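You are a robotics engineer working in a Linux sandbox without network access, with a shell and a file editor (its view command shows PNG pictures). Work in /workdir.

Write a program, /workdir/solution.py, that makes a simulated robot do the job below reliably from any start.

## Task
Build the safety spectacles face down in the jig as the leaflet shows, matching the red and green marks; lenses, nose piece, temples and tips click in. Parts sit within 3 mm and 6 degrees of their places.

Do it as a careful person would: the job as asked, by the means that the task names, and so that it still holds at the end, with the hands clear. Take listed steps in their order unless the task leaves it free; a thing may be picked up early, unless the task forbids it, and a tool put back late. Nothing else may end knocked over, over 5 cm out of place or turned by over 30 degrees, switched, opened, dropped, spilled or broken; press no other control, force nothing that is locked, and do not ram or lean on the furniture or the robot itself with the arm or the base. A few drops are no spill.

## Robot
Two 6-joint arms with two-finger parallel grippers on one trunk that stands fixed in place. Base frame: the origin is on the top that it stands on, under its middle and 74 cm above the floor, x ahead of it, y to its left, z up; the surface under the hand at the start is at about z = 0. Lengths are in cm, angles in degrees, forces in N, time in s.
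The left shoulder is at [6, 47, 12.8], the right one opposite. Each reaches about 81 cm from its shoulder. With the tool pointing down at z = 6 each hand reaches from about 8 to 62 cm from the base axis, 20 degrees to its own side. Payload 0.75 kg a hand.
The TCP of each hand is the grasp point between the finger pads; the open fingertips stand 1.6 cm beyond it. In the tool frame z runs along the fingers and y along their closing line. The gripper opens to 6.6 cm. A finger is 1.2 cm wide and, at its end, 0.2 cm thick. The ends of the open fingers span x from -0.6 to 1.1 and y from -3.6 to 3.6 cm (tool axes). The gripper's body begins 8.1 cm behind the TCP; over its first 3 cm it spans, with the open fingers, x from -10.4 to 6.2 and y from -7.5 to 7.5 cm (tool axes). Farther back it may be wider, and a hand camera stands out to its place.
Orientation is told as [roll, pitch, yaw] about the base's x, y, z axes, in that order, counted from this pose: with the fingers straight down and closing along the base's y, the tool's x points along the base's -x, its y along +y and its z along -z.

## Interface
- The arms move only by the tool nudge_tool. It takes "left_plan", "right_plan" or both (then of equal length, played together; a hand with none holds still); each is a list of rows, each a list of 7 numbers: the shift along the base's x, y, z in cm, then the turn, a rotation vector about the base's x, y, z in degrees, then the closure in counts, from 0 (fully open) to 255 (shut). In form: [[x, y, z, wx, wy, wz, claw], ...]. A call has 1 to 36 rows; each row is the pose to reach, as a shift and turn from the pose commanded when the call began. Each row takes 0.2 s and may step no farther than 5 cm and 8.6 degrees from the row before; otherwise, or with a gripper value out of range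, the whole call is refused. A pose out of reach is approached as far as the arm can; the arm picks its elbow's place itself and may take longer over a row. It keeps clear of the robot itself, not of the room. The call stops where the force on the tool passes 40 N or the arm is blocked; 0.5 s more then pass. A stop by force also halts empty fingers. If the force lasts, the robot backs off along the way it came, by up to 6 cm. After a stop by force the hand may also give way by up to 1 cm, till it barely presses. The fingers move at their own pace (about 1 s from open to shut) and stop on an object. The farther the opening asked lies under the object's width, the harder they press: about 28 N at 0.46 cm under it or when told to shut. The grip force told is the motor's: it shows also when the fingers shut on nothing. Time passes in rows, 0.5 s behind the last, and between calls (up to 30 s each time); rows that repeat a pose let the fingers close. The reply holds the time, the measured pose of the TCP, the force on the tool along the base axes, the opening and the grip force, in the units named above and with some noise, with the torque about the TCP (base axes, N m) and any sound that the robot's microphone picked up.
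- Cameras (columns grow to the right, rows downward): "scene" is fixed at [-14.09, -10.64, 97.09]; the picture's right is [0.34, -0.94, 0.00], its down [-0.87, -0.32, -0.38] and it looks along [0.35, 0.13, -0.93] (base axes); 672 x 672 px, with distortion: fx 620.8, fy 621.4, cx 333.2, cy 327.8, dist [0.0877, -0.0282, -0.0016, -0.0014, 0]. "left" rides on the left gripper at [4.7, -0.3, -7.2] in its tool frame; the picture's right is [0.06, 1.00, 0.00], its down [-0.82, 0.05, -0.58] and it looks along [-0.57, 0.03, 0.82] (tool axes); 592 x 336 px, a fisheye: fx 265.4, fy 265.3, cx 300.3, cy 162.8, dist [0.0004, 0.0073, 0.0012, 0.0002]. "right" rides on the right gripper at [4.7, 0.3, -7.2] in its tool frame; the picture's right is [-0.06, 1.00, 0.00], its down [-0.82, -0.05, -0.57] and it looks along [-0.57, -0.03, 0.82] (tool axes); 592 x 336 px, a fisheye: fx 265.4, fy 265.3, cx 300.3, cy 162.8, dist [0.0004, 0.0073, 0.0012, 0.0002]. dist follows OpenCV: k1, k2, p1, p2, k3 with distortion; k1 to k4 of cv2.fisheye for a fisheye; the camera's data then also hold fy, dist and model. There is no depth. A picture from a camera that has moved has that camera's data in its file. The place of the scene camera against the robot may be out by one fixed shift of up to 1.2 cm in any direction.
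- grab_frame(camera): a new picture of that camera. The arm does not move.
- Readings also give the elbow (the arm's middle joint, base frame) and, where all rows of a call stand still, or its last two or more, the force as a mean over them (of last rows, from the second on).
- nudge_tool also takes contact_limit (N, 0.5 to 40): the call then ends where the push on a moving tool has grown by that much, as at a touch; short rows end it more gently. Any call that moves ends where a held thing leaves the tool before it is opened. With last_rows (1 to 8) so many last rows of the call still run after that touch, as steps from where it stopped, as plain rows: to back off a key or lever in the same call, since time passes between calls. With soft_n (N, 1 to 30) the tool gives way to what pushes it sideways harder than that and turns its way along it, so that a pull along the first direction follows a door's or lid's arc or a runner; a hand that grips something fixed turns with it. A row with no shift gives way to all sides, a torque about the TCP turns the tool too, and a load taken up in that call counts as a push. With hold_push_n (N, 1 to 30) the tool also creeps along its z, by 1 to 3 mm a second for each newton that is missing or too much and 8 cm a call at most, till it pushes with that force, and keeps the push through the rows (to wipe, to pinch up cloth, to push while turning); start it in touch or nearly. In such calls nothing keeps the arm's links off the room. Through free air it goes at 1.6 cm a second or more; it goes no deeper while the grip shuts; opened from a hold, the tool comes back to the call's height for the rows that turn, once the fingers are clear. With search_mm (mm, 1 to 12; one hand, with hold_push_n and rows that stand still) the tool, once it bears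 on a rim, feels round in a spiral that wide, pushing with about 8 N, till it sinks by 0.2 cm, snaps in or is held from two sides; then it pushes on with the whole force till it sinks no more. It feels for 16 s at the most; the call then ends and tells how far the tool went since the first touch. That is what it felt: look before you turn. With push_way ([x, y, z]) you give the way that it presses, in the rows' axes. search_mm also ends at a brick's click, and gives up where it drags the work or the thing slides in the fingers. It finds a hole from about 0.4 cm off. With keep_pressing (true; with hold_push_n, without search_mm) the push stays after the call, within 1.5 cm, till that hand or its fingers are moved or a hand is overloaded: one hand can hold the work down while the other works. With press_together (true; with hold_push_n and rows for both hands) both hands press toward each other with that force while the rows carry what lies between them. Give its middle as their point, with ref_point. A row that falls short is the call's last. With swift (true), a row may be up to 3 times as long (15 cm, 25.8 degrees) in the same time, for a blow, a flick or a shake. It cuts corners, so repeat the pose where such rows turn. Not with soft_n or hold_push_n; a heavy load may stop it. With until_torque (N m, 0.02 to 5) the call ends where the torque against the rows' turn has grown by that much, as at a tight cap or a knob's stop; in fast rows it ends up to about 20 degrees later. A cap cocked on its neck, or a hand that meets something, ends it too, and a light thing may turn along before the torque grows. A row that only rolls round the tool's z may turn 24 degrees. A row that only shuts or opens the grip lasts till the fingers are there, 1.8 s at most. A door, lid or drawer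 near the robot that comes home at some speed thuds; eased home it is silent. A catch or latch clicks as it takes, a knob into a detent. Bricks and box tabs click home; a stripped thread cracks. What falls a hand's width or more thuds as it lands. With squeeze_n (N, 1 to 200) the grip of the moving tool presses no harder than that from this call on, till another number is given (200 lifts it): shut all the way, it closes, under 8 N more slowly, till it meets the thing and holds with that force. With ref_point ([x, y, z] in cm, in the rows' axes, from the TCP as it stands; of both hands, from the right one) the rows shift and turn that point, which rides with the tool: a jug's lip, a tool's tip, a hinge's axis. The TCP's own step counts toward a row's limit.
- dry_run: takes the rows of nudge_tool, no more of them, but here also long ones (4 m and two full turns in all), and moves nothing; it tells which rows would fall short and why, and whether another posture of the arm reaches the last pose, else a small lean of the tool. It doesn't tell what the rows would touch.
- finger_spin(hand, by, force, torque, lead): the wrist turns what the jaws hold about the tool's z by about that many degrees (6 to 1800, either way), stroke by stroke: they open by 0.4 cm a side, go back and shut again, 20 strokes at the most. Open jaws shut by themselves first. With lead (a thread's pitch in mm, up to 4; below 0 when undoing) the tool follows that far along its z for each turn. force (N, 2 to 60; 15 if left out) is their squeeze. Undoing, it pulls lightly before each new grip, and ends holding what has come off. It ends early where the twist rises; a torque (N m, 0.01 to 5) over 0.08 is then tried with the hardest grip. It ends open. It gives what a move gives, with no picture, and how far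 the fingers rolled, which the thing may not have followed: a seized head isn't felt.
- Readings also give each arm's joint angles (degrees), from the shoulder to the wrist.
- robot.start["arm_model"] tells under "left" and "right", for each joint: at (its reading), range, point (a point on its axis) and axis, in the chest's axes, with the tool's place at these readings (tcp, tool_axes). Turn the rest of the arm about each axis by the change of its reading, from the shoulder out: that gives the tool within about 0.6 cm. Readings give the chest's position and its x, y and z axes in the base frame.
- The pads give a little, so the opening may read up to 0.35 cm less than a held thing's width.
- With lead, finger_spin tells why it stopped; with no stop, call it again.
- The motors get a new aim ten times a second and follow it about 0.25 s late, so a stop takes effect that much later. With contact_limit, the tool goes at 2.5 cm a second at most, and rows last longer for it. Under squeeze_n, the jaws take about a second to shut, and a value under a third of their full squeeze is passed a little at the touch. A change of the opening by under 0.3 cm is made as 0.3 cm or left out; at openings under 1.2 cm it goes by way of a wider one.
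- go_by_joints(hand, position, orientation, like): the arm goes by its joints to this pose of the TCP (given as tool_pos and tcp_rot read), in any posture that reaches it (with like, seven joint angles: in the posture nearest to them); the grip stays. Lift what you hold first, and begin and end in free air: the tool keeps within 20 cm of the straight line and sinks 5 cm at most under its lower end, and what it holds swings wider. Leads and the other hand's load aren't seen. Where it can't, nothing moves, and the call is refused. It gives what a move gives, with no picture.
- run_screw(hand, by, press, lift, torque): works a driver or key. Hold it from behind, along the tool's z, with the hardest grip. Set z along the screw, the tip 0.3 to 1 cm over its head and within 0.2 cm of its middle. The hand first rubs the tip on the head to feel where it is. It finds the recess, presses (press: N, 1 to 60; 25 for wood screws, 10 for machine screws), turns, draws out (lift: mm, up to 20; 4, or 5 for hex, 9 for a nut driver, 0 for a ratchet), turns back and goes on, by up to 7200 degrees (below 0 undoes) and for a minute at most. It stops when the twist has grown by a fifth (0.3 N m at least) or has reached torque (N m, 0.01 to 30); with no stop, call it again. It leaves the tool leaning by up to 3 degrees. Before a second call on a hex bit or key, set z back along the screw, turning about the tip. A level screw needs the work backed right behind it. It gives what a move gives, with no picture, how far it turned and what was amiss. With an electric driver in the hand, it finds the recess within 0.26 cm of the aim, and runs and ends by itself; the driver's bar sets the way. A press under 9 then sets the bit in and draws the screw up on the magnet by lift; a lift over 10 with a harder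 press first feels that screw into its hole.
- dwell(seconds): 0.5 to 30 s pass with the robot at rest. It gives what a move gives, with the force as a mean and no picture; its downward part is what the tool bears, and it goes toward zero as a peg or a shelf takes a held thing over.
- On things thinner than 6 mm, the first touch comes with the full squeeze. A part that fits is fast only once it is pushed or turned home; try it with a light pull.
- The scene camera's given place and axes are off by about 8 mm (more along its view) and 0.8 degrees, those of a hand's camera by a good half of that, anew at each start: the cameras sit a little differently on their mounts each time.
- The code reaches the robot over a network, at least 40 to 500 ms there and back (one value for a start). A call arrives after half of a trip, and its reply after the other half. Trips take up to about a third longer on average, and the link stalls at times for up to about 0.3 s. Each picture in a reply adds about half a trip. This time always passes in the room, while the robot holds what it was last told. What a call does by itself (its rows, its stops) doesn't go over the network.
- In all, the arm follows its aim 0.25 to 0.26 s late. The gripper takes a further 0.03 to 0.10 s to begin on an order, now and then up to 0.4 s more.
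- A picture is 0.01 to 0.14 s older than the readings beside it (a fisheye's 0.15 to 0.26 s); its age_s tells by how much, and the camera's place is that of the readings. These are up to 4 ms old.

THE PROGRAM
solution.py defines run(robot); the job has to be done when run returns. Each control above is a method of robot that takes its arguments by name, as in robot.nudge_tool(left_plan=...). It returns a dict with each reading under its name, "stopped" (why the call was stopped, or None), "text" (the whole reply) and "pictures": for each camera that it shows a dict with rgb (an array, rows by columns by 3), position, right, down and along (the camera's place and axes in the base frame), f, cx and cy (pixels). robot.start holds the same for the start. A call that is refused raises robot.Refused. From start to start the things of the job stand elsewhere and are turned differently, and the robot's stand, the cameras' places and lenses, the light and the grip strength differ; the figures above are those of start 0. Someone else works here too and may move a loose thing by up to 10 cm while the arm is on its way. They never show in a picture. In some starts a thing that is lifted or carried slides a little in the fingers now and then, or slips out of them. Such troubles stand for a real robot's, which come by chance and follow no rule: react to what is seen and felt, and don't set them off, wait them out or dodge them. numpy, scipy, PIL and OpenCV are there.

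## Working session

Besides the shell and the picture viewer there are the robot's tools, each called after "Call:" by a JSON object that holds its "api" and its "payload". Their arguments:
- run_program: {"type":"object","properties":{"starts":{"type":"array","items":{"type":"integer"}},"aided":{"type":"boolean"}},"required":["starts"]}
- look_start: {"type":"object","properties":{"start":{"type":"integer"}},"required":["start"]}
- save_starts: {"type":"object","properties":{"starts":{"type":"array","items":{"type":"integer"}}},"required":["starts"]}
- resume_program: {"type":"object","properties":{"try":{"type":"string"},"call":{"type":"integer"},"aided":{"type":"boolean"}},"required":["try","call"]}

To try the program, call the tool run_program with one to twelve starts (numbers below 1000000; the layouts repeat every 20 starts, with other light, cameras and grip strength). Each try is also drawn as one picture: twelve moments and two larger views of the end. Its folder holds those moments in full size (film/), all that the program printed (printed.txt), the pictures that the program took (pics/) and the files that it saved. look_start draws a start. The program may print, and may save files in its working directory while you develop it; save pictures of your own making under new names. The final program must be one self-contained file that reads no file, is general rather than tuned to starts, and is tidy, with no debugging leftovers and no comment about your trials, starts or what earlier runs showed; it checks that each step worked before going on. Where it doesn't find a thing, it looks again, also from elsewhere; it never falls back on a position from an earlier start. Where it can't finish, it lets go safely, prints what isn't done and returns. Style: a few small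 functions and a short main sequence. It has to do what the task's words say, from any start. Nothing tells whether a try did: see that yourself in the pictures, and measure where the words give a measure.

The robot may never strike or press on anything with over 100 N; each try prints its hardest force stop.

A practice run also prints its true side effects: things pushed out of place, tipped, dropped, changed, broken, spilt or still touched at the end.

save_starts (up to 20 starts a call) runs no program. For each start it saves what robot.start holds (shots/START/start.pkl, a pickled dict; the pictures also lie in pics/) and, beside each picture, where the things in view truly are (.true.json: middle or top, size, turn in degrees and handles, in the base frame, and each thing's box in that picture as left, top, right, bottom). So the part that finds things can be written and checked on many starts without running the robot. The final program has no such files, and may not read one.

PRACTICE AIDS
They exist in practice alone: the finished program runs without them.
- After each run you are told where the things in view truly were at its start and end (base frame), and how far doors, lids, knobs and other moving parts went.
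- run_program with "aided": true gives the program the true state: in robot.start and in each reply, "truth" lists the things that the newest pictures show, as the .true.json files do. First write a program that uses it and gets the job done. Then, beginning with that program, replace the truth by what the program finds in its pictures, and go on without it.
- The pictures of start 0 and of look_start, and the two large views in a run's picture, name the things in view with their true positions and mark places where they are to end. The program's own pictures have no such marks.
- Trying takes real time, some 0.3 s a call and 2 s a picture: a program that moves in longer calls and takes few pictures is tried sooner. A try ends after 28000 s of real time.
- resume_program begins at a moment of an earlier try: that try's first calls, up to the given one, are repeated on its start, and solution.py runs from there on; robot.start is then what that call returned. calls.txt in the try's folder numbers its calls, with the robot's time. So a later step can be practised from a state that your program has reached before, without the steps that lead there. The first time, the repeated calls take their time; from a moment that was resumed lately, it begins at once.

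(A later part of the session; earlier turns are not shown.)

```bash
cd /workdir; ls; ls src dev; wc -l src/*.py; cat src/1_math.py src/2_shapes.py
```

```text
dev
pics
runs
shots
solution.py
src
start0
dev:
E.pkl
E2.pkl
ba.py
base.py
c1.py
c2.py
c3.py
c4.py
cam.py
cl.py
dbg.py
ds.py
e1.py
e2.py
e3.py
e4.py
e5.py
e6.py
e7.py
ed.py
emb.py
f0.py
f1.py
f2.py
f3.py
f4.py
f5.py
found.pkl
fset.pkl
fset.py
g.pkl
g0.py
g1.py
g2.pkl
g2.py
g3.pkl
g4.pkl
g5.py
g6.py
geo.py
h1.py
kin.py
m0.py
m1.py
m2.py
m3.py
m4.py
m5.py
m6.py
m7.py
mk.sh
mk_cell.py
mv.py
o1.py
o2.py
o3.py
o4.py
off.py
old
ov.py
p1.py
p2.py
p3.py
p4.py
p5.py
plot.py
r2.py
rc.py
reach.py
rect.py
rt.py
s1.py
seg.sh
sheet.py
src_v1
src_v2
src_v3
src_v4
state.py
sum.sh
t1.py
t2.py
t3.py
tipm.py
tr.py
vis.py
x0.py
x1.py
x2.py
x3.py
z1.py
z2.py
z3.py
z4.py
z5.py
z6.py
z7.py

src:
1_math.py
2_shapes.py
3_view.py
4_world.py
5_find.py
6_arm.py
7_cell.py
8_skills.py
   80 src/1_math.py
  222 src/2_shapes.py
  100 src/3_view.py
  167 src/4_world.py
  131 src/5_find.py
  270 src/6_arm.py
  222 src/7_cell.py
  363 src/8_skills.py
 1555 total
"""Builds the safety spectacles in the jig.

Solid models of the bench, the parts and the fingers are laid on the edges in the hand cameras' pictures.
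One Kalman filter holds their poses together with the arms' joint offsets and the cameras' mounts, and the
hands are steered by it. Lengths are in cm; poses are 4x4 matrices in the base frame unless said otherwise.
"""
from collections import namedtuple
from itertools import islice, product

import cv2
import numpy as np
from scipy.linalg import expm
from scipy.ndimage import binary_dilation, binary_erosion, binary_opening
from scipy.spatial import ConvexHull
from scipy.spatial.distance import cdist
from scipy.spatial.transform import Rotation
from scipy.stats.qmc import Halton


class Trouble(Exception):
    """A step did not work."""


def expect(holds, otherwise):
    if not holds:
        raise Trouble(otherwise)


# ---------------------------------------------------------------- poses

def pose(place=(0, 0, 0), turn=(0, 0, 0)):
    """A pose from a place and roll, pitch and yaw in degrees."""
    T = np.eye(4)
    T[:3, :3] = Rotation.from_euler('xyz', turn, degrees=True).as_matrix()
    T[:3, 3] = place
    return T


def pose_from_axes(place, axes):
    T = pose(place)
    T[:3, :3] = Rotation.from_matrix(np.transpose(axes)).as_matrix()
    return T


inv = np.linalg.inv
DOWN = pose(turn=(0, 180, 0))  # the tool's axes with the fingers straight down


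def raised(T, height):
    return pose((0, 0, height)) @ T


def apply(T, points):
    return np.asarray(points, float) @ T[:3, :3].T + T[:3, 3]


def screw(twist):
    """The motion along a twist (shift, turn in radians)."""
    x, y, z, a, b, c = twist
    return expm(np.array([[0, -c, b, x], [c, 0, -a, y], [-b, a, 0, z], [0, 0, 0, 0]]))


def adjoint(T):
    R = T[:3, :3]
    return np.block([[R, np.cross(T[:3, 3], R.T).T], [np.zeros((3, 3)), R]])


def gap(goal, T):
    """The shift and the rotation vector in degrees that take T to the goal."""
    return np.r_[goal[:3, 3] - T[:3, 3], Rotation.from_matrix(goal[:3, :3] @ T[:3, :3].T).as_rotvec(degrees=True)]


def lean(direction):
    """Degrees from straight up."""
    return np.degrees(np.arctan2(norm(direction[:2]), direction[2]))


def norm(v):
    return np.linalg.norm(v, axis=-1)


# ---------------------------------------------------------------- solid models

COLOURS = {  # what faces up, what faces sideways
    'table': ((75, 150, 128), (75, 150, 128)), 'white': ((222, 220, 215), (130, 130, 120)),
    'metal': ((215, 215, 228), (120, 125, 130)), 'pin': ((150, 150, 150), (130, 130, 128)),
    'red': ((215, 70, 70),) * 2, 'green': ((70, 165, 90),) * 2, 'blue': ((60, 85, 165), (45, 70, 150)),
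    'amber': ((205, 135, 10),) * 2, 'orange': ((200, 95, 20), (185, 85, 15)), 'grey': ((95, 98, 102),) * 2,
    'clear': ((140, 152, 152),) * 2, 'hole': ((35, 38, 50),) * 2, 'post': ((100, 100, 100),) * 2,
    'finger': ((25, 25, 25),) * 2, 'print': ((222, 220, 215), (130, 130, 120))}
MATERIALS = list(COLOURS)
SIDES = {'red': 1, 'green': -1}


def features(rgb):
    """Brightness and two hues, all little touched by exposure."""
    g = np.log(np.asarray(rgb, np.float32) + 25)
    return np.stack([g @ np.float32([.3, .55, .15]), g[..., 0] - g[..., 1], g[..., 2] - g[..., 1]], -1)


LOOKS = features([c for pair in COLOURS.values() for c in pair])


class Shape:
    """Convex solids, each (material, corners, spacing of the samples on its edges; 0 if it only hides things)."""

    def __init__(self, solids, berth=0):
        self.berth = berth  # how much wider the hands take it to be
        hulls = [ConvexHull(corners) for _, corners, _ in solids]
        faces = [h.equations[np.unique(h.equations.round(5), axis=0, return_index=True)[1]] for h in hulls]
        self.planes = np.tile([0., 0, 0, -1], (len(solids), max(map(len, faces)), 1))
        for planes, own in zip(self.planes, faces):
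            planes[:len(own)] = own
        self.materials = np.array([MATERIALS.index(s[0]) for s in solids])
        self.centres = np.array([(h.min_bound + h.max_bound) / 2 for h in hulls])
        self.radii = np.array([norm(h.points - c).max() for h, c in zip(hulls, self.centres)])
        wire = np.array([row[:3] for hull, radius in zip(hulls, self.radii) for row in self.samples(hull, .3 + radius / 15)])
        self.wire = np.vstack([wire[np.unique((wire / .3).round(), axis=0, return_index=True)[1]]] + [h.points for h in hulls])
        rows = np.reshape([[*row, material] for hull, solid, material in zip(hulls, solids, self.materials)
                           if solid[2] for row in self.samples(hull, solid[2])], (-1, 13))
        self.points, self.spans, self.normals = rows[:, :3], rows[:, 3:6], rows[:, 6:12].reshape(-1, 2, 3)
        self.edge_materials = rows[:, 12].astype(int)

    @staticmethod
    def samples(hull, spacing):
        """Points along the edges, each with its piece of edge and the normals of the faces that meet there."""
        normals = hull.equations[:, :3]
        for i, triangle in enumerate(hull.simplices):
            for k, j in enumerate(hull.neighbors[i]):
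                if j > i and normals[i] @ normals[j] < .9999:
                    a, b = hull.points[np.delete(triangle, k)]
                    n = max(1, round(norm(b - a) / spacing))
                    for m in range(n):
                        yield [*(a + (b - a) * (m + .5) / n), *((b - a) / n), *normals[i], *normals[j]]

    def fill(self):
        """Points spread evenly through the shape, and their materials."""
        points = self.wire.min(0) + np.ptp(self.wire, axis=0) * Halton(3, scramble=False).random(12000)
        materials = np.full(len(points), -1)
        for planes, material in zip(self.planes, self.materials):
            materials[(points @ planes[:, :3].T + planes[:, 3]).max(1) < 0] = material
        return points[materials >= 0][:700], materials[materials >= 0][:700]

    def cast(self, eye, rays, up):
        """For rays in the shape's frame: the distance to the first hit and the index of its looks."""
        centres = self.centres - eye
        along = rays @ centres.T
        ray, solid = np.nonzero(((centres ** 2).sum(1) - along ** 2 < self.radii ** 2) & (along > -self.radii))
        normals = self.planes[solid, :, :3]
        slope = np.einsum('pfk,pk->pf', normals, rays[ray]) + 1e-15
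        t = -(self.planes[..., :3] @ eye + self.planes[..., 3])[solid] / slope
        entries = np.where(slope < 0, t, -np.inf)
        face, entry = entries.argmax(1), entries.max(1)
        hit = np.nonzero((entry > 0) & (entry < np.where(slope > 0, t, np.inf).min(1)))[0]
        hit = hit[np.argsort(-entry[hit])]
        depth, label = np.full(len(rays), np.inf), np.zeros(len(rays), int)
        depth[ray[hit]] = entry[hit]
        label[ray[hit]] = 2 * self.materials[solid[hit]] + (normals[hit, face[hit]] @ up < .6)
        return depth, label


class Bulk:
    """Shapes at their poses, taken together to tell how near other things come."""

    def __init__(self, solids):
        most = max(shape.planes.shape[1] for shape, _ in solids)
        self.planes = np.vstack([np.pad(shape.planes, ((0, 0), (0, most - shape.planes.shape[1]), (0, 0)), 'edge') @ inv(T)
                                 - (0, 0, 0, shape.berth) for shape, T in solids])
        self.centres = np.vstack([apply(T, shape.centres) for shape, T in solids])
        self.radii = np.concatenate([shape.radii + shape.berth for shape, _ in solids])
        self.wire = np.vstack([apply(T, shape.wire) for shape, T in solids])

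    def distance(self, points, far):
        point, solid = np.nonzero(cdist(points, self.centres) < self.radii + far)
        return np.einsum('pfk,pk->pf', self.planes[solid], np.c_[points, np.ones(len(points))][point]).max(1).min(initial=far)

    def room(self, other, T, far=1.):
        """The gap to the other bulk at pose T, up to `far`."""
        return min(self.distance(apply(T, other.wire), far), other.distance(apply(inv(T), self.wire), far))


def box(xs, ys, zs, at=(0, 0)):
    return np.array([(x + at[0], y + at[1], z) for x in xs for y in ys for z in zs], float)


def slab(half_x, half_y, zs, at=(0, 0)):
    return box((-half_x, half_x), (-half_y, half_y), zs, at)


def prism(outline, zs):
    return np.array([(x, y, z) for x, y in outline for z in zs])


def plate(profile, half_y):
    return np.array([(x, y, z) for x, z in profile for y in (-half_y, half_y)])


def outline(radii, at=(0, 0), side=1):
    angles = np.linspace(0, 2 * np.pi, len(radii), endpoint=False)
    return np.c_[radii * np.cos(angles), side * np.sin(angles) * radii] + at


def disc(radius, zs, at):
    return prism(outline(np.full(14, radius), at), zs)


LENS_RADII = np.array([1.95, 2.06, 2.33, 2.62, 2.63, 2.54, 2.62, 2.59, 2.3, 2.02,
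                       1.94, 2., 2.05, 2.05, 2.07, 2.2, 2.56, 2.57, 2.32, 2.06])
RIM_PROFILE = [(-.14, 0), (-.16, .15), (.11, .57), (.35, .555), (.475, .47), (.465, .11), (.32, 0)]
RIM_Y, SOCKET_X, SOCKET_Y, BRIDGE_X = 3.7, 1., 7.21, .95


def bench_shape():
    """The table with the jig, the two trays and the test ball's block, about the middle of the jig's foot."""
    solids = [('table', slab(70, 90, (-9, -.02)), 0), ('metal', slab(4.96, 11, (-.01, .79)), .7),
              ('white', slab(3.77, 9.43, (.79, 3.01)), .5),
              ('white', slab(8.99, 9.5, (-.01, 1.4), (1, 25.02)), .7), ('white', slab(8, 10, (-.01, 1.43), (0, -25.02)), .7),
              ('hole', slab(.3, .3, (1.3, 1.432), (-3, -30.02)), .15), ('print', slab(2.3, 2.3, (0, 2.2), (18, 27)), 0)]
    for colour, side in SIDES.items():
        solids += [(colour, disc(.56, (2.9, 3.02), (-2.59, 8.52 * side)), .3),
                   ('post', disc(1., (1.4, 2.6), (6, 25.02 + 5 * side)), 0),
                   ('white', slab(3, .4, (1.4, 2.39), (-3.5, 25.02 + 3.7 * side)), 0),
                   ('white', slab(.4, .17, (1.4, 2.9), (-2.5, -20.02 + 2.5 * side)), 0),
                   ('white', slab(.25, .14, (1.4, 2.6), (5.03, -30.02 + 2.5 * side)), 0)]
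        for x, y in ((2.69, 5), (-2.67, 5), (1.02, 8.17)):
            pin = np.vstack([disc(.295, (3, 3.49), (x, y * side)), disc(.2, (3.62,), (x, y * side))])
            solids.append(('pin', pin, .2))
    return Shape(solids)


def leaflet_shape():
    """About the middle of its front edge."""
    return Shape([('print', plate([(0, 0), (0, .6), (15.2, 26.5), (15.9, 26.2), (1, 0)], 21), 1)], 1.5)


def stand_shape():
    """The robot's mast and the feet of its arms."""
    solids = [disc(5.5, (0, 3), (0, 0)), disc(3.5, (0, 60), (0, 0))]
    for y in (-47, 47):
        solids += [disc(11.5, (0, 2), (6, y)), disc(7, (0, 16), (6, y))]
    return Shape([('finger', solid, 0) for solid in solids])


def frame_shape():
    solids = [('blue', slab(.63, .9, (0, .59), (BRIDGE_X, 0)), .15), ('hole', slab(.3, .3, (.3, .592), (BRIDGE_X, 0)), .1)]
    for colour, side in SIDES.items():
        socket = (SOCKET_X, SOCKET_Y * side)
        solids += [('blue', slab(.78, .595, (0, 1.095), socket), .15), ('hole', slab(.37, .2, (.5, 1.097), socket), .1),
                   (colour, disc(.19, (1.09, 1.105), (1.58, SOCKET_Y * side)), .1),
                   ('blue', slab(.68, .2, (0, .5), (SOCKET_X, 6.5 * side)), 0)]
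        rim = np.array([prism(outline(LENS_RADII + out, (0, RIM_Y * side), side), (z,)) for out, z in RIM_PROFILE])
        solids += [('blue', np.vstack([rim[:, k - 1], rim[:, k]]), .3) for k in range(len(LENS_RADII))]
    return Shape(solids)


def lens_shape(colour):
    side = SIDES[colour]
    return Shape([('amber', prism(outline(LENS_RADII, side=side), (.05, .44)), .3),
                  (colour, disc(.4, (.3, .445), (.2, .66 * side)), .2)])


def nose_shape():
    """About the middle of the block's underside, with the peg below it."""
    prong = plate([(0, -.05), (0, .9), (-1.09, 1.33), (-1.92, .81), (-1.85, -.07)], .18)
    prong = apply(pose((-.54, .57, 0), (0, 0, -19)), prong)
    return Shape([('grey', slab(.57, .76, (0, .9)), .1), ('grey', slab(.26, .26, (-.52, 0)), .1),
                  ('grey', prong, .1), ('grey', prong * [1, -1, 1], .1)])


def temple_shape(colour):
    return Shape([('pin', slab(.3, .15, (0, .8)), .1), ('blue', slab(.425, .195, (.8, 4.43)), .2),
                  (colour, slab(.45, .2, (4.43, 5.63)), .15),
                  ('blue', np.vstack([slab(.43, .195, (5.63,)), slab(.265, .15, (9.6,))]), .2),
                  ('blue', slab(.25, .14, (9.6, 11.2)), .15),
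                  ('finger', slab(.27, .16, (11.08, 11.22)), 0)])  # its end may shine or not


def shield_shape():
    wing = [(-.63, 0), (-.63, 3.62), (-1.58, 3.51), (-2.8, 2.6), (-3.39, 1.19), (-3.39, 0)]
    return Shape([('clear', slab(.63, .39, (0, 2.16)), .15), ('clear', plate(wing, .12), .15)])


def tip_shape():
    neck = [(-.5, 1.68), (.5, 1.68), (.41, 2.6), (-.6, 2.55)]
    bend = [(-.6, 2.55), (.41, 2.6), (-1.57, 5.13), (-2.11, 5.14), (-2.39, 4.78), (-2.35, 4.43)]
    return Shape([('orange', slab(.5, .305, (0, 1.68)), .15), *(('orange', plate(p, .305), .15) for p in (neck, bend))])


def finger_shape(side):
    """In the tool frame, with the gripper shut."""
    end, waist = box((-.18, .83), (-.01, .11), (1.7,)), box((-1.7, 1.68), (.42, 1.92), (-2.5,))
    waist[:, 0] += (waist[:, 0] > 0) * (waist[:, 1] < 1) * .4
    root = box((-3, 3.2), (.5, 3.2), (-4.6, -6.5))
    return Shape([('finger', np.vstack([end, waist]) * [1, side, 1], .25), ('finger', np.vstack([waist, root]) * [1, side, 1], 0)])


def gripper_shape():
    """What lies behind the fingers: the camera, the rail, a second camera and the wrist."""
    return Shape([('finger', solid, 0) for solid in (
        plate([(2, -9), (2, -7.8), (5.2, -6.9), (6.3, -8.1), (5.2, -9.4)], 1.5),
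        box((-2.2, 2.4), (-7.5, 7.5), (-11.1, -8.1)), slab(3.2, 3.3, (-11.1, -6.5)),
        plate([(-3, -10.8), (-10.5, -9.5), (-11.7, -12), (-7, -14.7), (-3, -14)], 2.8), slab(4.2, 4.2, (-24, -11)))])
```

```bash
cd /workdir; cat src/3_view.py src/4_world.py
```

```text
# ---------------------------------------------------------------- pictures

class View:
    """One picture with its lens model; T is the camera's pose as the robot tells it."""

    def __init__(self, picture):
        self.f = np.array([picture['f'], picture.get('fy', picture['f'])], float)
        self.centre = np.array([picture['cx'], picture['cy']], float)
        self.dist = np.array(picture.get('dist', np.zeros(5)), float)
        self.fisheye = picture.get('model') == 'fisheye'
        self.T = pose_from_axes(picture['position'], [picture['right'], picture['down'], picture['along']])
        self.rgb = cv2.GaussianBlur(np.asarray(picture['rgb'], np.float32), (0, 0), .6)
        self.size = np.array(self.rgb.shape[1::-1])

    def stretch(self, r):
        """How far out in the picture a ray lies, against how far out it would without distortion."""
        k = self.dist
        return np.polyval([*k[3::-1], 1] if self.fisheye else [k[4], k[1], k[0], 1], np.minimum(r, 1.5) ** 2)

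    def project(self, points):
        """The pixels of points in the camera's frame."""
        r, z = norm(points[..., :2]) + 1e-12, points[..., 2]
        out = np.arctan2(r, z) if self.fisheye else r / np.maximum(z, 1e-3)
        return points[..., :2] * (out * self.stretch(out) / r)[..., None] * self.f + self.centre

    def rays(self, pixels):
        flat = (pixels - self.centre) / self.f
        seen = out = norm(flat) + 1e-12
        for _ in range(6):
            out = seen / self.stretch(out)
        angle = out if self.fisheye else np.arctan(out)
        return np.c_[flat * (np.sin(angle) / seen)[:, None], np.cos(angle)]

    def shows(self, pixels):
        inside = ((pixels > 4) & (pixels < self.size - 5)).all(-1)
        return inside & (norm(pixels - self.centre) < 285) if self.fisheye else inside

    def cast(self, scene, eye, pixels):
        """Depth and looks of what the scene, a list of (shape, pose), shows at these pixels."""
        rays = self.rays(pixels) @ eye[:3, :3].T
        depth, label = np.full(len(rays), np.inf), np.zeros(len(rays), int)
        for shape, T in scene:
            own_depth, own_label = shape.cast(apply(inv(T), eye[:3, 3]), rays @ T[:3, :3], T[2, :3])
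            label = np.where(own_depth < depth, own_label, label)
            depth = np.minimum(depth, own_depth)
        return depth, label

    def edges(self, shape, T, scene, eye):
        """The samples on the shape's edges that should show: point, normal in the picture, change of looks, weight."""
        facing = np.einsum('nsk,nk->ns', shape.normals, apply(inv(T), eye[:3, 3]) - shape.points) > 0
        up = shape.normals @ T[2, :3] > .6
        i = np.nonzero((facing[:, 0] != facing[:, 1]) | (facing.all(1) & (up[:, 0] != up[:, 1])))[0]
        to_camera = inv(eye) @ T
        i = i[self.shows(self.project(apply(to_camera, shape.points[i])))]
        points, spans = apply(to_camera, shape.points[i]), shape.spans[i] @ to_camera[:3, :3].T
        pixels = self.project(points)
        along = self.project(points + spans / 2) - self.project(points - spans / 2)
        length = norm(along) + 1e-12
        across = along[:, ::-1] * [-1, 1] / length[:, None]
        probes = np.vstack([pixels + s * across for s in (-.05, .05, -1.6, 1.6)])
        depth, label = (a.reshape(4, -1) for a in self.cast(scene, eye, probes))
        change = LOOKS[label[1]] - LOOKS[label[0]]
        own = label // 2 == shape.edge_materials[i]
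        good = own[:2].any(0) & (depth[:2].min(0) > norm(points) - .12) & (norm(change) > .24)
        good &= (norm(LOOKS[label[:2]] - LOOKS[label[2:]]) < .2).all(0)
        good &= (own | (label // 2 != MATERIALS.index('finger')) | (depth > norm(points) + .6)).all(0)
        good &= (shape.edge_materials[i] != MATERIALS.index('clear')) | (depth.max(0) < 70)  # the room's looks are unknown
        good &= ~((shape.points[i, 2] == -.01) & (shape.spans[i, 2] == 0))  # a foot's edge lies in its own shadow
        return shape.points[i][good], across[good], change[good], np.minimum(length[good] / 5, 1)

    def locate(self, pixels, across, change, reach):
        """How far along each normal the picture shows that change of looks, and how clearly (0 to 1)."""
        offsets = np.arange(-2 * round(reach) - 2, 2 * round(reach) + 3) / 2
        profile = 0
        for aside in (-.8, 0, .8):
            at = (pixels + aside * across[:, ::-1] * [1, -1])[:, None] + offsets[:, None] * across[:, None]
            profile = profile + cv2.remap(self.rgb, at.astype(np.float32), None, cv2.INTER_LINEAR,
                                          borderMode=cv2.BORDER_REPLICATE) / 3
        looks, offsets, n = features(profile), offsets[1:-1], np.arange(len(pixels))
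        match = np.einsum('nsk,nk->ns', looks[:, 2:] - looks[:, :-2], change) / (change ** 2).sum(1)[:, None]
        peak = (match[:, 1:-1] >= match[:, :-2]) & (match[:, 1:-1] > match[:, 2:])
        score = peak * np.minimum(match[:, 1:-1], .3) * np.exp(-.5 * (offsets[1:-1] / (reach + .5)) ** 2)
        k = score.argmax(1) + 1
        clear = (score.max(1) > 0) * (match[n, k] > .07) * np.minimum(match[n, k] / .2, 1)
        slope = profile[:, 2:] - profile[:, :-2]
        steepness = np.einsum('nsk,nk->ns', slope, slope[n, k])
        near = np.clip(k[:, None] + np.arange(-2, 3), 1, len(offsets) - 2)
        k = near[n, steepness[n[:, None], near].argmax(1)]
        before, middle, after = (steepness[n, k + d] for d in (-1, 0, 1))
        return offsets[k] + np.clip((before - after) / np.minimum(before - 2 * middle + after, -1e-9) / 4, -.5, .5), clear

    def contrast(self, pixels, across, change, blur):
        """For each set of pixels, how well the blurred picture shows the changes of looks there (1: fully)."""
        looks = cv2.GaussianBlur(features(self.rgb), (0, 0), blur)
        ahead, behind = (cv2.remap(looks, (pixels + s * blur * across).astype(np.float32), None, cv2.INTER_NEAREST)
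                         for s in (1, -1))
        match = np.einsum('tnk,nk->tn', ahead - behind, change) / (change ** 2).sum(1) / .68
        return (match.clip(-.3, 1) * self.shows(pixels)).mean(1)


# ---------------------------------------------------------------- where things are

class Body:
    """Something with a pose T; its error is a twist in the base frame, held at `slot` in the world's state."""

    def __init__(self, world, name, T, shape=None):
        self.name, self.T, self.shape = name, T, shape
        self.slot = slice(len(world.cov), len(world.cov) + 6)
        self.base = None  # what it rides on
        self.tracked = True  # whether pictures are searched for its edges
        self.match = None  # the share of its edges that the last picture bore out
        world.cov = np.pad(world.cov, (0, 6))
        world.bodies.append(self)

    def correct(self, twist):
        self.T = screw(twist) @ self.T

    def solids(self):
        return [(self.shape, self.T)] if self.shape else []


class World:
    def __init__(self):
        self.bodies, self.cov = [], np.zeros((0, 0))
        self.random = np.random.default_rng(0)
        self.clicked = False  # whether a click has been heard since work on the present part began

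    def riders(self, body):
        """The body and all that moves with it."""
        return [body] + [r for b in self.bodies if b.base is body for r in self.riders(b)]

    def put(self, body, base, T):
        """Starts the body anew at pose T, as well known as its base."""
        body.base, body.T = base, T
        self.cov[body.slot] = self.cov[base.slot]
        self.cov[:, body.slot] = self.cov[:, base.slot]
        return body

    def loosen(self, body, shift, turn, about=None):
        """Admits that the body may have moved by about so much (cm, degrees) in the frame `about`, or its own."""
        spread = np.r_[np.broadcast_to(shift, 3), np.radians(np.broadcast_to(turn, 3))]
        effect = np.zeros((len(self.cov), 6))
        for rider in self.riders(body):
            effect[rider.slot] = adjoint(body.T if about is None else about) * spread
        self.cov += effect @ effect.T

    def move(self, body, step, cause=None, effect=None):
        """Moves the body and its riders; `effect` tells how the error of `cause` shows in that step."""
        change = np.eye(len(self.cov))
        for rider in self.riders(body):
            rider.T = step @ rider.T
            change[rider.slot, rider.slot] = adjoint(step)
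            if cause:
                change[rider.slot, cause.slot] = effect
        self.cov = change @ self.cov @ change.T

    def scene(self):
        return [solid for body in self.bodies for solid in body.solids()]

    def obstacles(self, *but):
        apart = [rider for body in but for rider in self.riders(body)]
        return Bulk([solid for body in self.bodies if body not in apart for solid in body.solids()])

    def sight(self, view, camera, body):
        """The body's visible edge samples, with how they move in the picture with the state; None if too few."""
        parts = [(apply(T, edges[0]), *edges[1:]) for shape, T in body.solids()
                 for edges in [view.edges(shape, T, self.scene(), camera.T)]]
        if sum(len(p[0]) for p in parts) < 8:
            return None
        points, across, change, weight = map(np.concatenate, zip(*parts))
        to_camera = inv(camera.T)
        pixels = view.project(apply(to_camera, points))
        pull = np.array([((view.project(apply(to_camera, points + d)) - pixels) * across).sum(1)
                         for d in np.eye(3) * 1e-4]).T * 1e4
        slope = np.zeros((len(points), len(self.cov)))
        slope[:, body.slot] = np.c_[pull, np.cross(points, pull)]
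        slope[:, camera.slot] -= slope[:, body.slot]
        return points, pixels, across, change, weight, slope

    def spread(self, slope):
        """How many pixels the less certain samples may be off."""
        return np.percentile(np.einsum('ni,ni->n', slope @ self.cov, slope), 80) ** .5

    def posterior(self, slope, weight):
        return np.linalg.solve(np.eye(len(self.cov)) + self.cov @ (slope.T * weight) @ slope, self.cov)

    def correct(self, errors):
        for body in self.bodies:
            body.correct(errors[body.slot])

    def search(self, view, camera, body):
        """Draws poses for a body whose place in the picture is too uncertain to follow its edges, and heeds the best."""
        points, pixels, across, change, weight, slope = self.sight(view, camera, body)
        few = self.random.permutation(len(points))[:150]
        pick = np.eye(len(self.cov))[body.slot] - np.eye(len(self.cov))[camera.slot]
        prior = pick @ self.cov @ pick.T
        middle, blur = points.mean(0), np.clip(self.spread(slope) / 4, 2, 8)
        twists = self.random.multivariate_normal(np.zeros(6), prior * 1.5, 4000, check_valid='ignore')
        for _ in range(4):
            turns = Rotation.from_rotvec(twists[:, 3:]).as_matrix()
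            moved = (points[few] - middle) @ turns.transpose(0, 2, 1) + (
                middle + twists[:, :3] + np.cross(twists[:, 3:], middle))[:, None]
            score = view.contrast(view.project(apply(inv(camera.T), moved)), across[few], change[few], blur)
            best = twists[np.argsort(-score)[:25]]
            scatter = .3 * np.cov(best.T) + prior * (blur / self.spread(slope) / 2) ** 2
            twists = np.repeat(best, 40, 0) + self.random.multivariate_normal(np.zeros(6), scatter, 1000, check_valid='ignore')
            blur = max(2, blur * .65)
        weight = np.full(len(points), 2 / len(points))
        self.cov = self.posterior(slope, weight)
        self.correct(self.cov @ (slope.T * weight) @ slope[:, body.slot] @ best[0])

    def fit(self, view, camera, bodies):
        """Corrects all poses by how the edges of these bodies lie in the picture."""
        for body in bodies:
            body.match = None
        for body in bodies:
            sight = self.sight(view, camera, body)
            if sight and self.spread(sight[-1]) > 5:
                self.search(view, camera, body)
        total, reach = np.zeros(len(self.cov)), {}
        for narrowing in (1, .6, .3, 0):
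            rows = []
            for body in bodies:
                if sight := self.sight(view, camera, body):
                    _, pixels, across, change, weight, slope = sight
                    wide = max(2, narrowing * reach.setdefault(body, np.clip(2 + 2.5 * self.spread(slope), 3, 12)))
                    miss, clear = view.locate(pixels, across, change, wide)
                    body.match = np.average((abs(miss) < 1) & (clear > 0), weights=weight)
                    belief = 1 if narrowing else np.clip((body.match - .4) / .3, 0, 1)
                    rows.append((slope, miss, weight * clear * belief, np.full(len(miss), wide / 4)))
            if not rows:
                return
            slope, miss, weight, scale = map(np.concatenate, zip(*rows))
            step = np.zeros(len(total))
            for softening in (3, 1.5, 1):
                trust = weight / (1 + ((miss - slope @ step) / scale / softening) ** 2)
                cov = self.posterior(slope, trust)
                step = cov @ (slope.T * trust) @ (miss + slope @ total) - total
            self.correct(step)
            total += step
        self.cov = (cov + cov.T) / 2

    def remember(self):
        return self.cov.copy(), [dict(vars(body)) for body in self.bodies]

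    def recall(self, memory):
        self.cov = memory[0].copy()
        for body, state in zip(self.bodies, memory[1]):
            vars(body).update(state)

    def observe(self, view, camera, bodies, doubts):
        """Fits the picture. Where a body in doubt is not borne out, it tries again with that body loosened."""
        before = self.remember()
        self.fit(view, camera, bodies)
        for body, looseness in doubts:
            if body.match is not None and body.match < .72:
                first, match = self.remember(), body.match
                self.recall(before)
                self.loosen(body, *looseness)
                loosened = self.remember()
                self.fit(view, camera, bodies)
                if (body.match or 0) > max(.65, match + .15):
                    before = loosened
                else:
                    self.recall(first)
```

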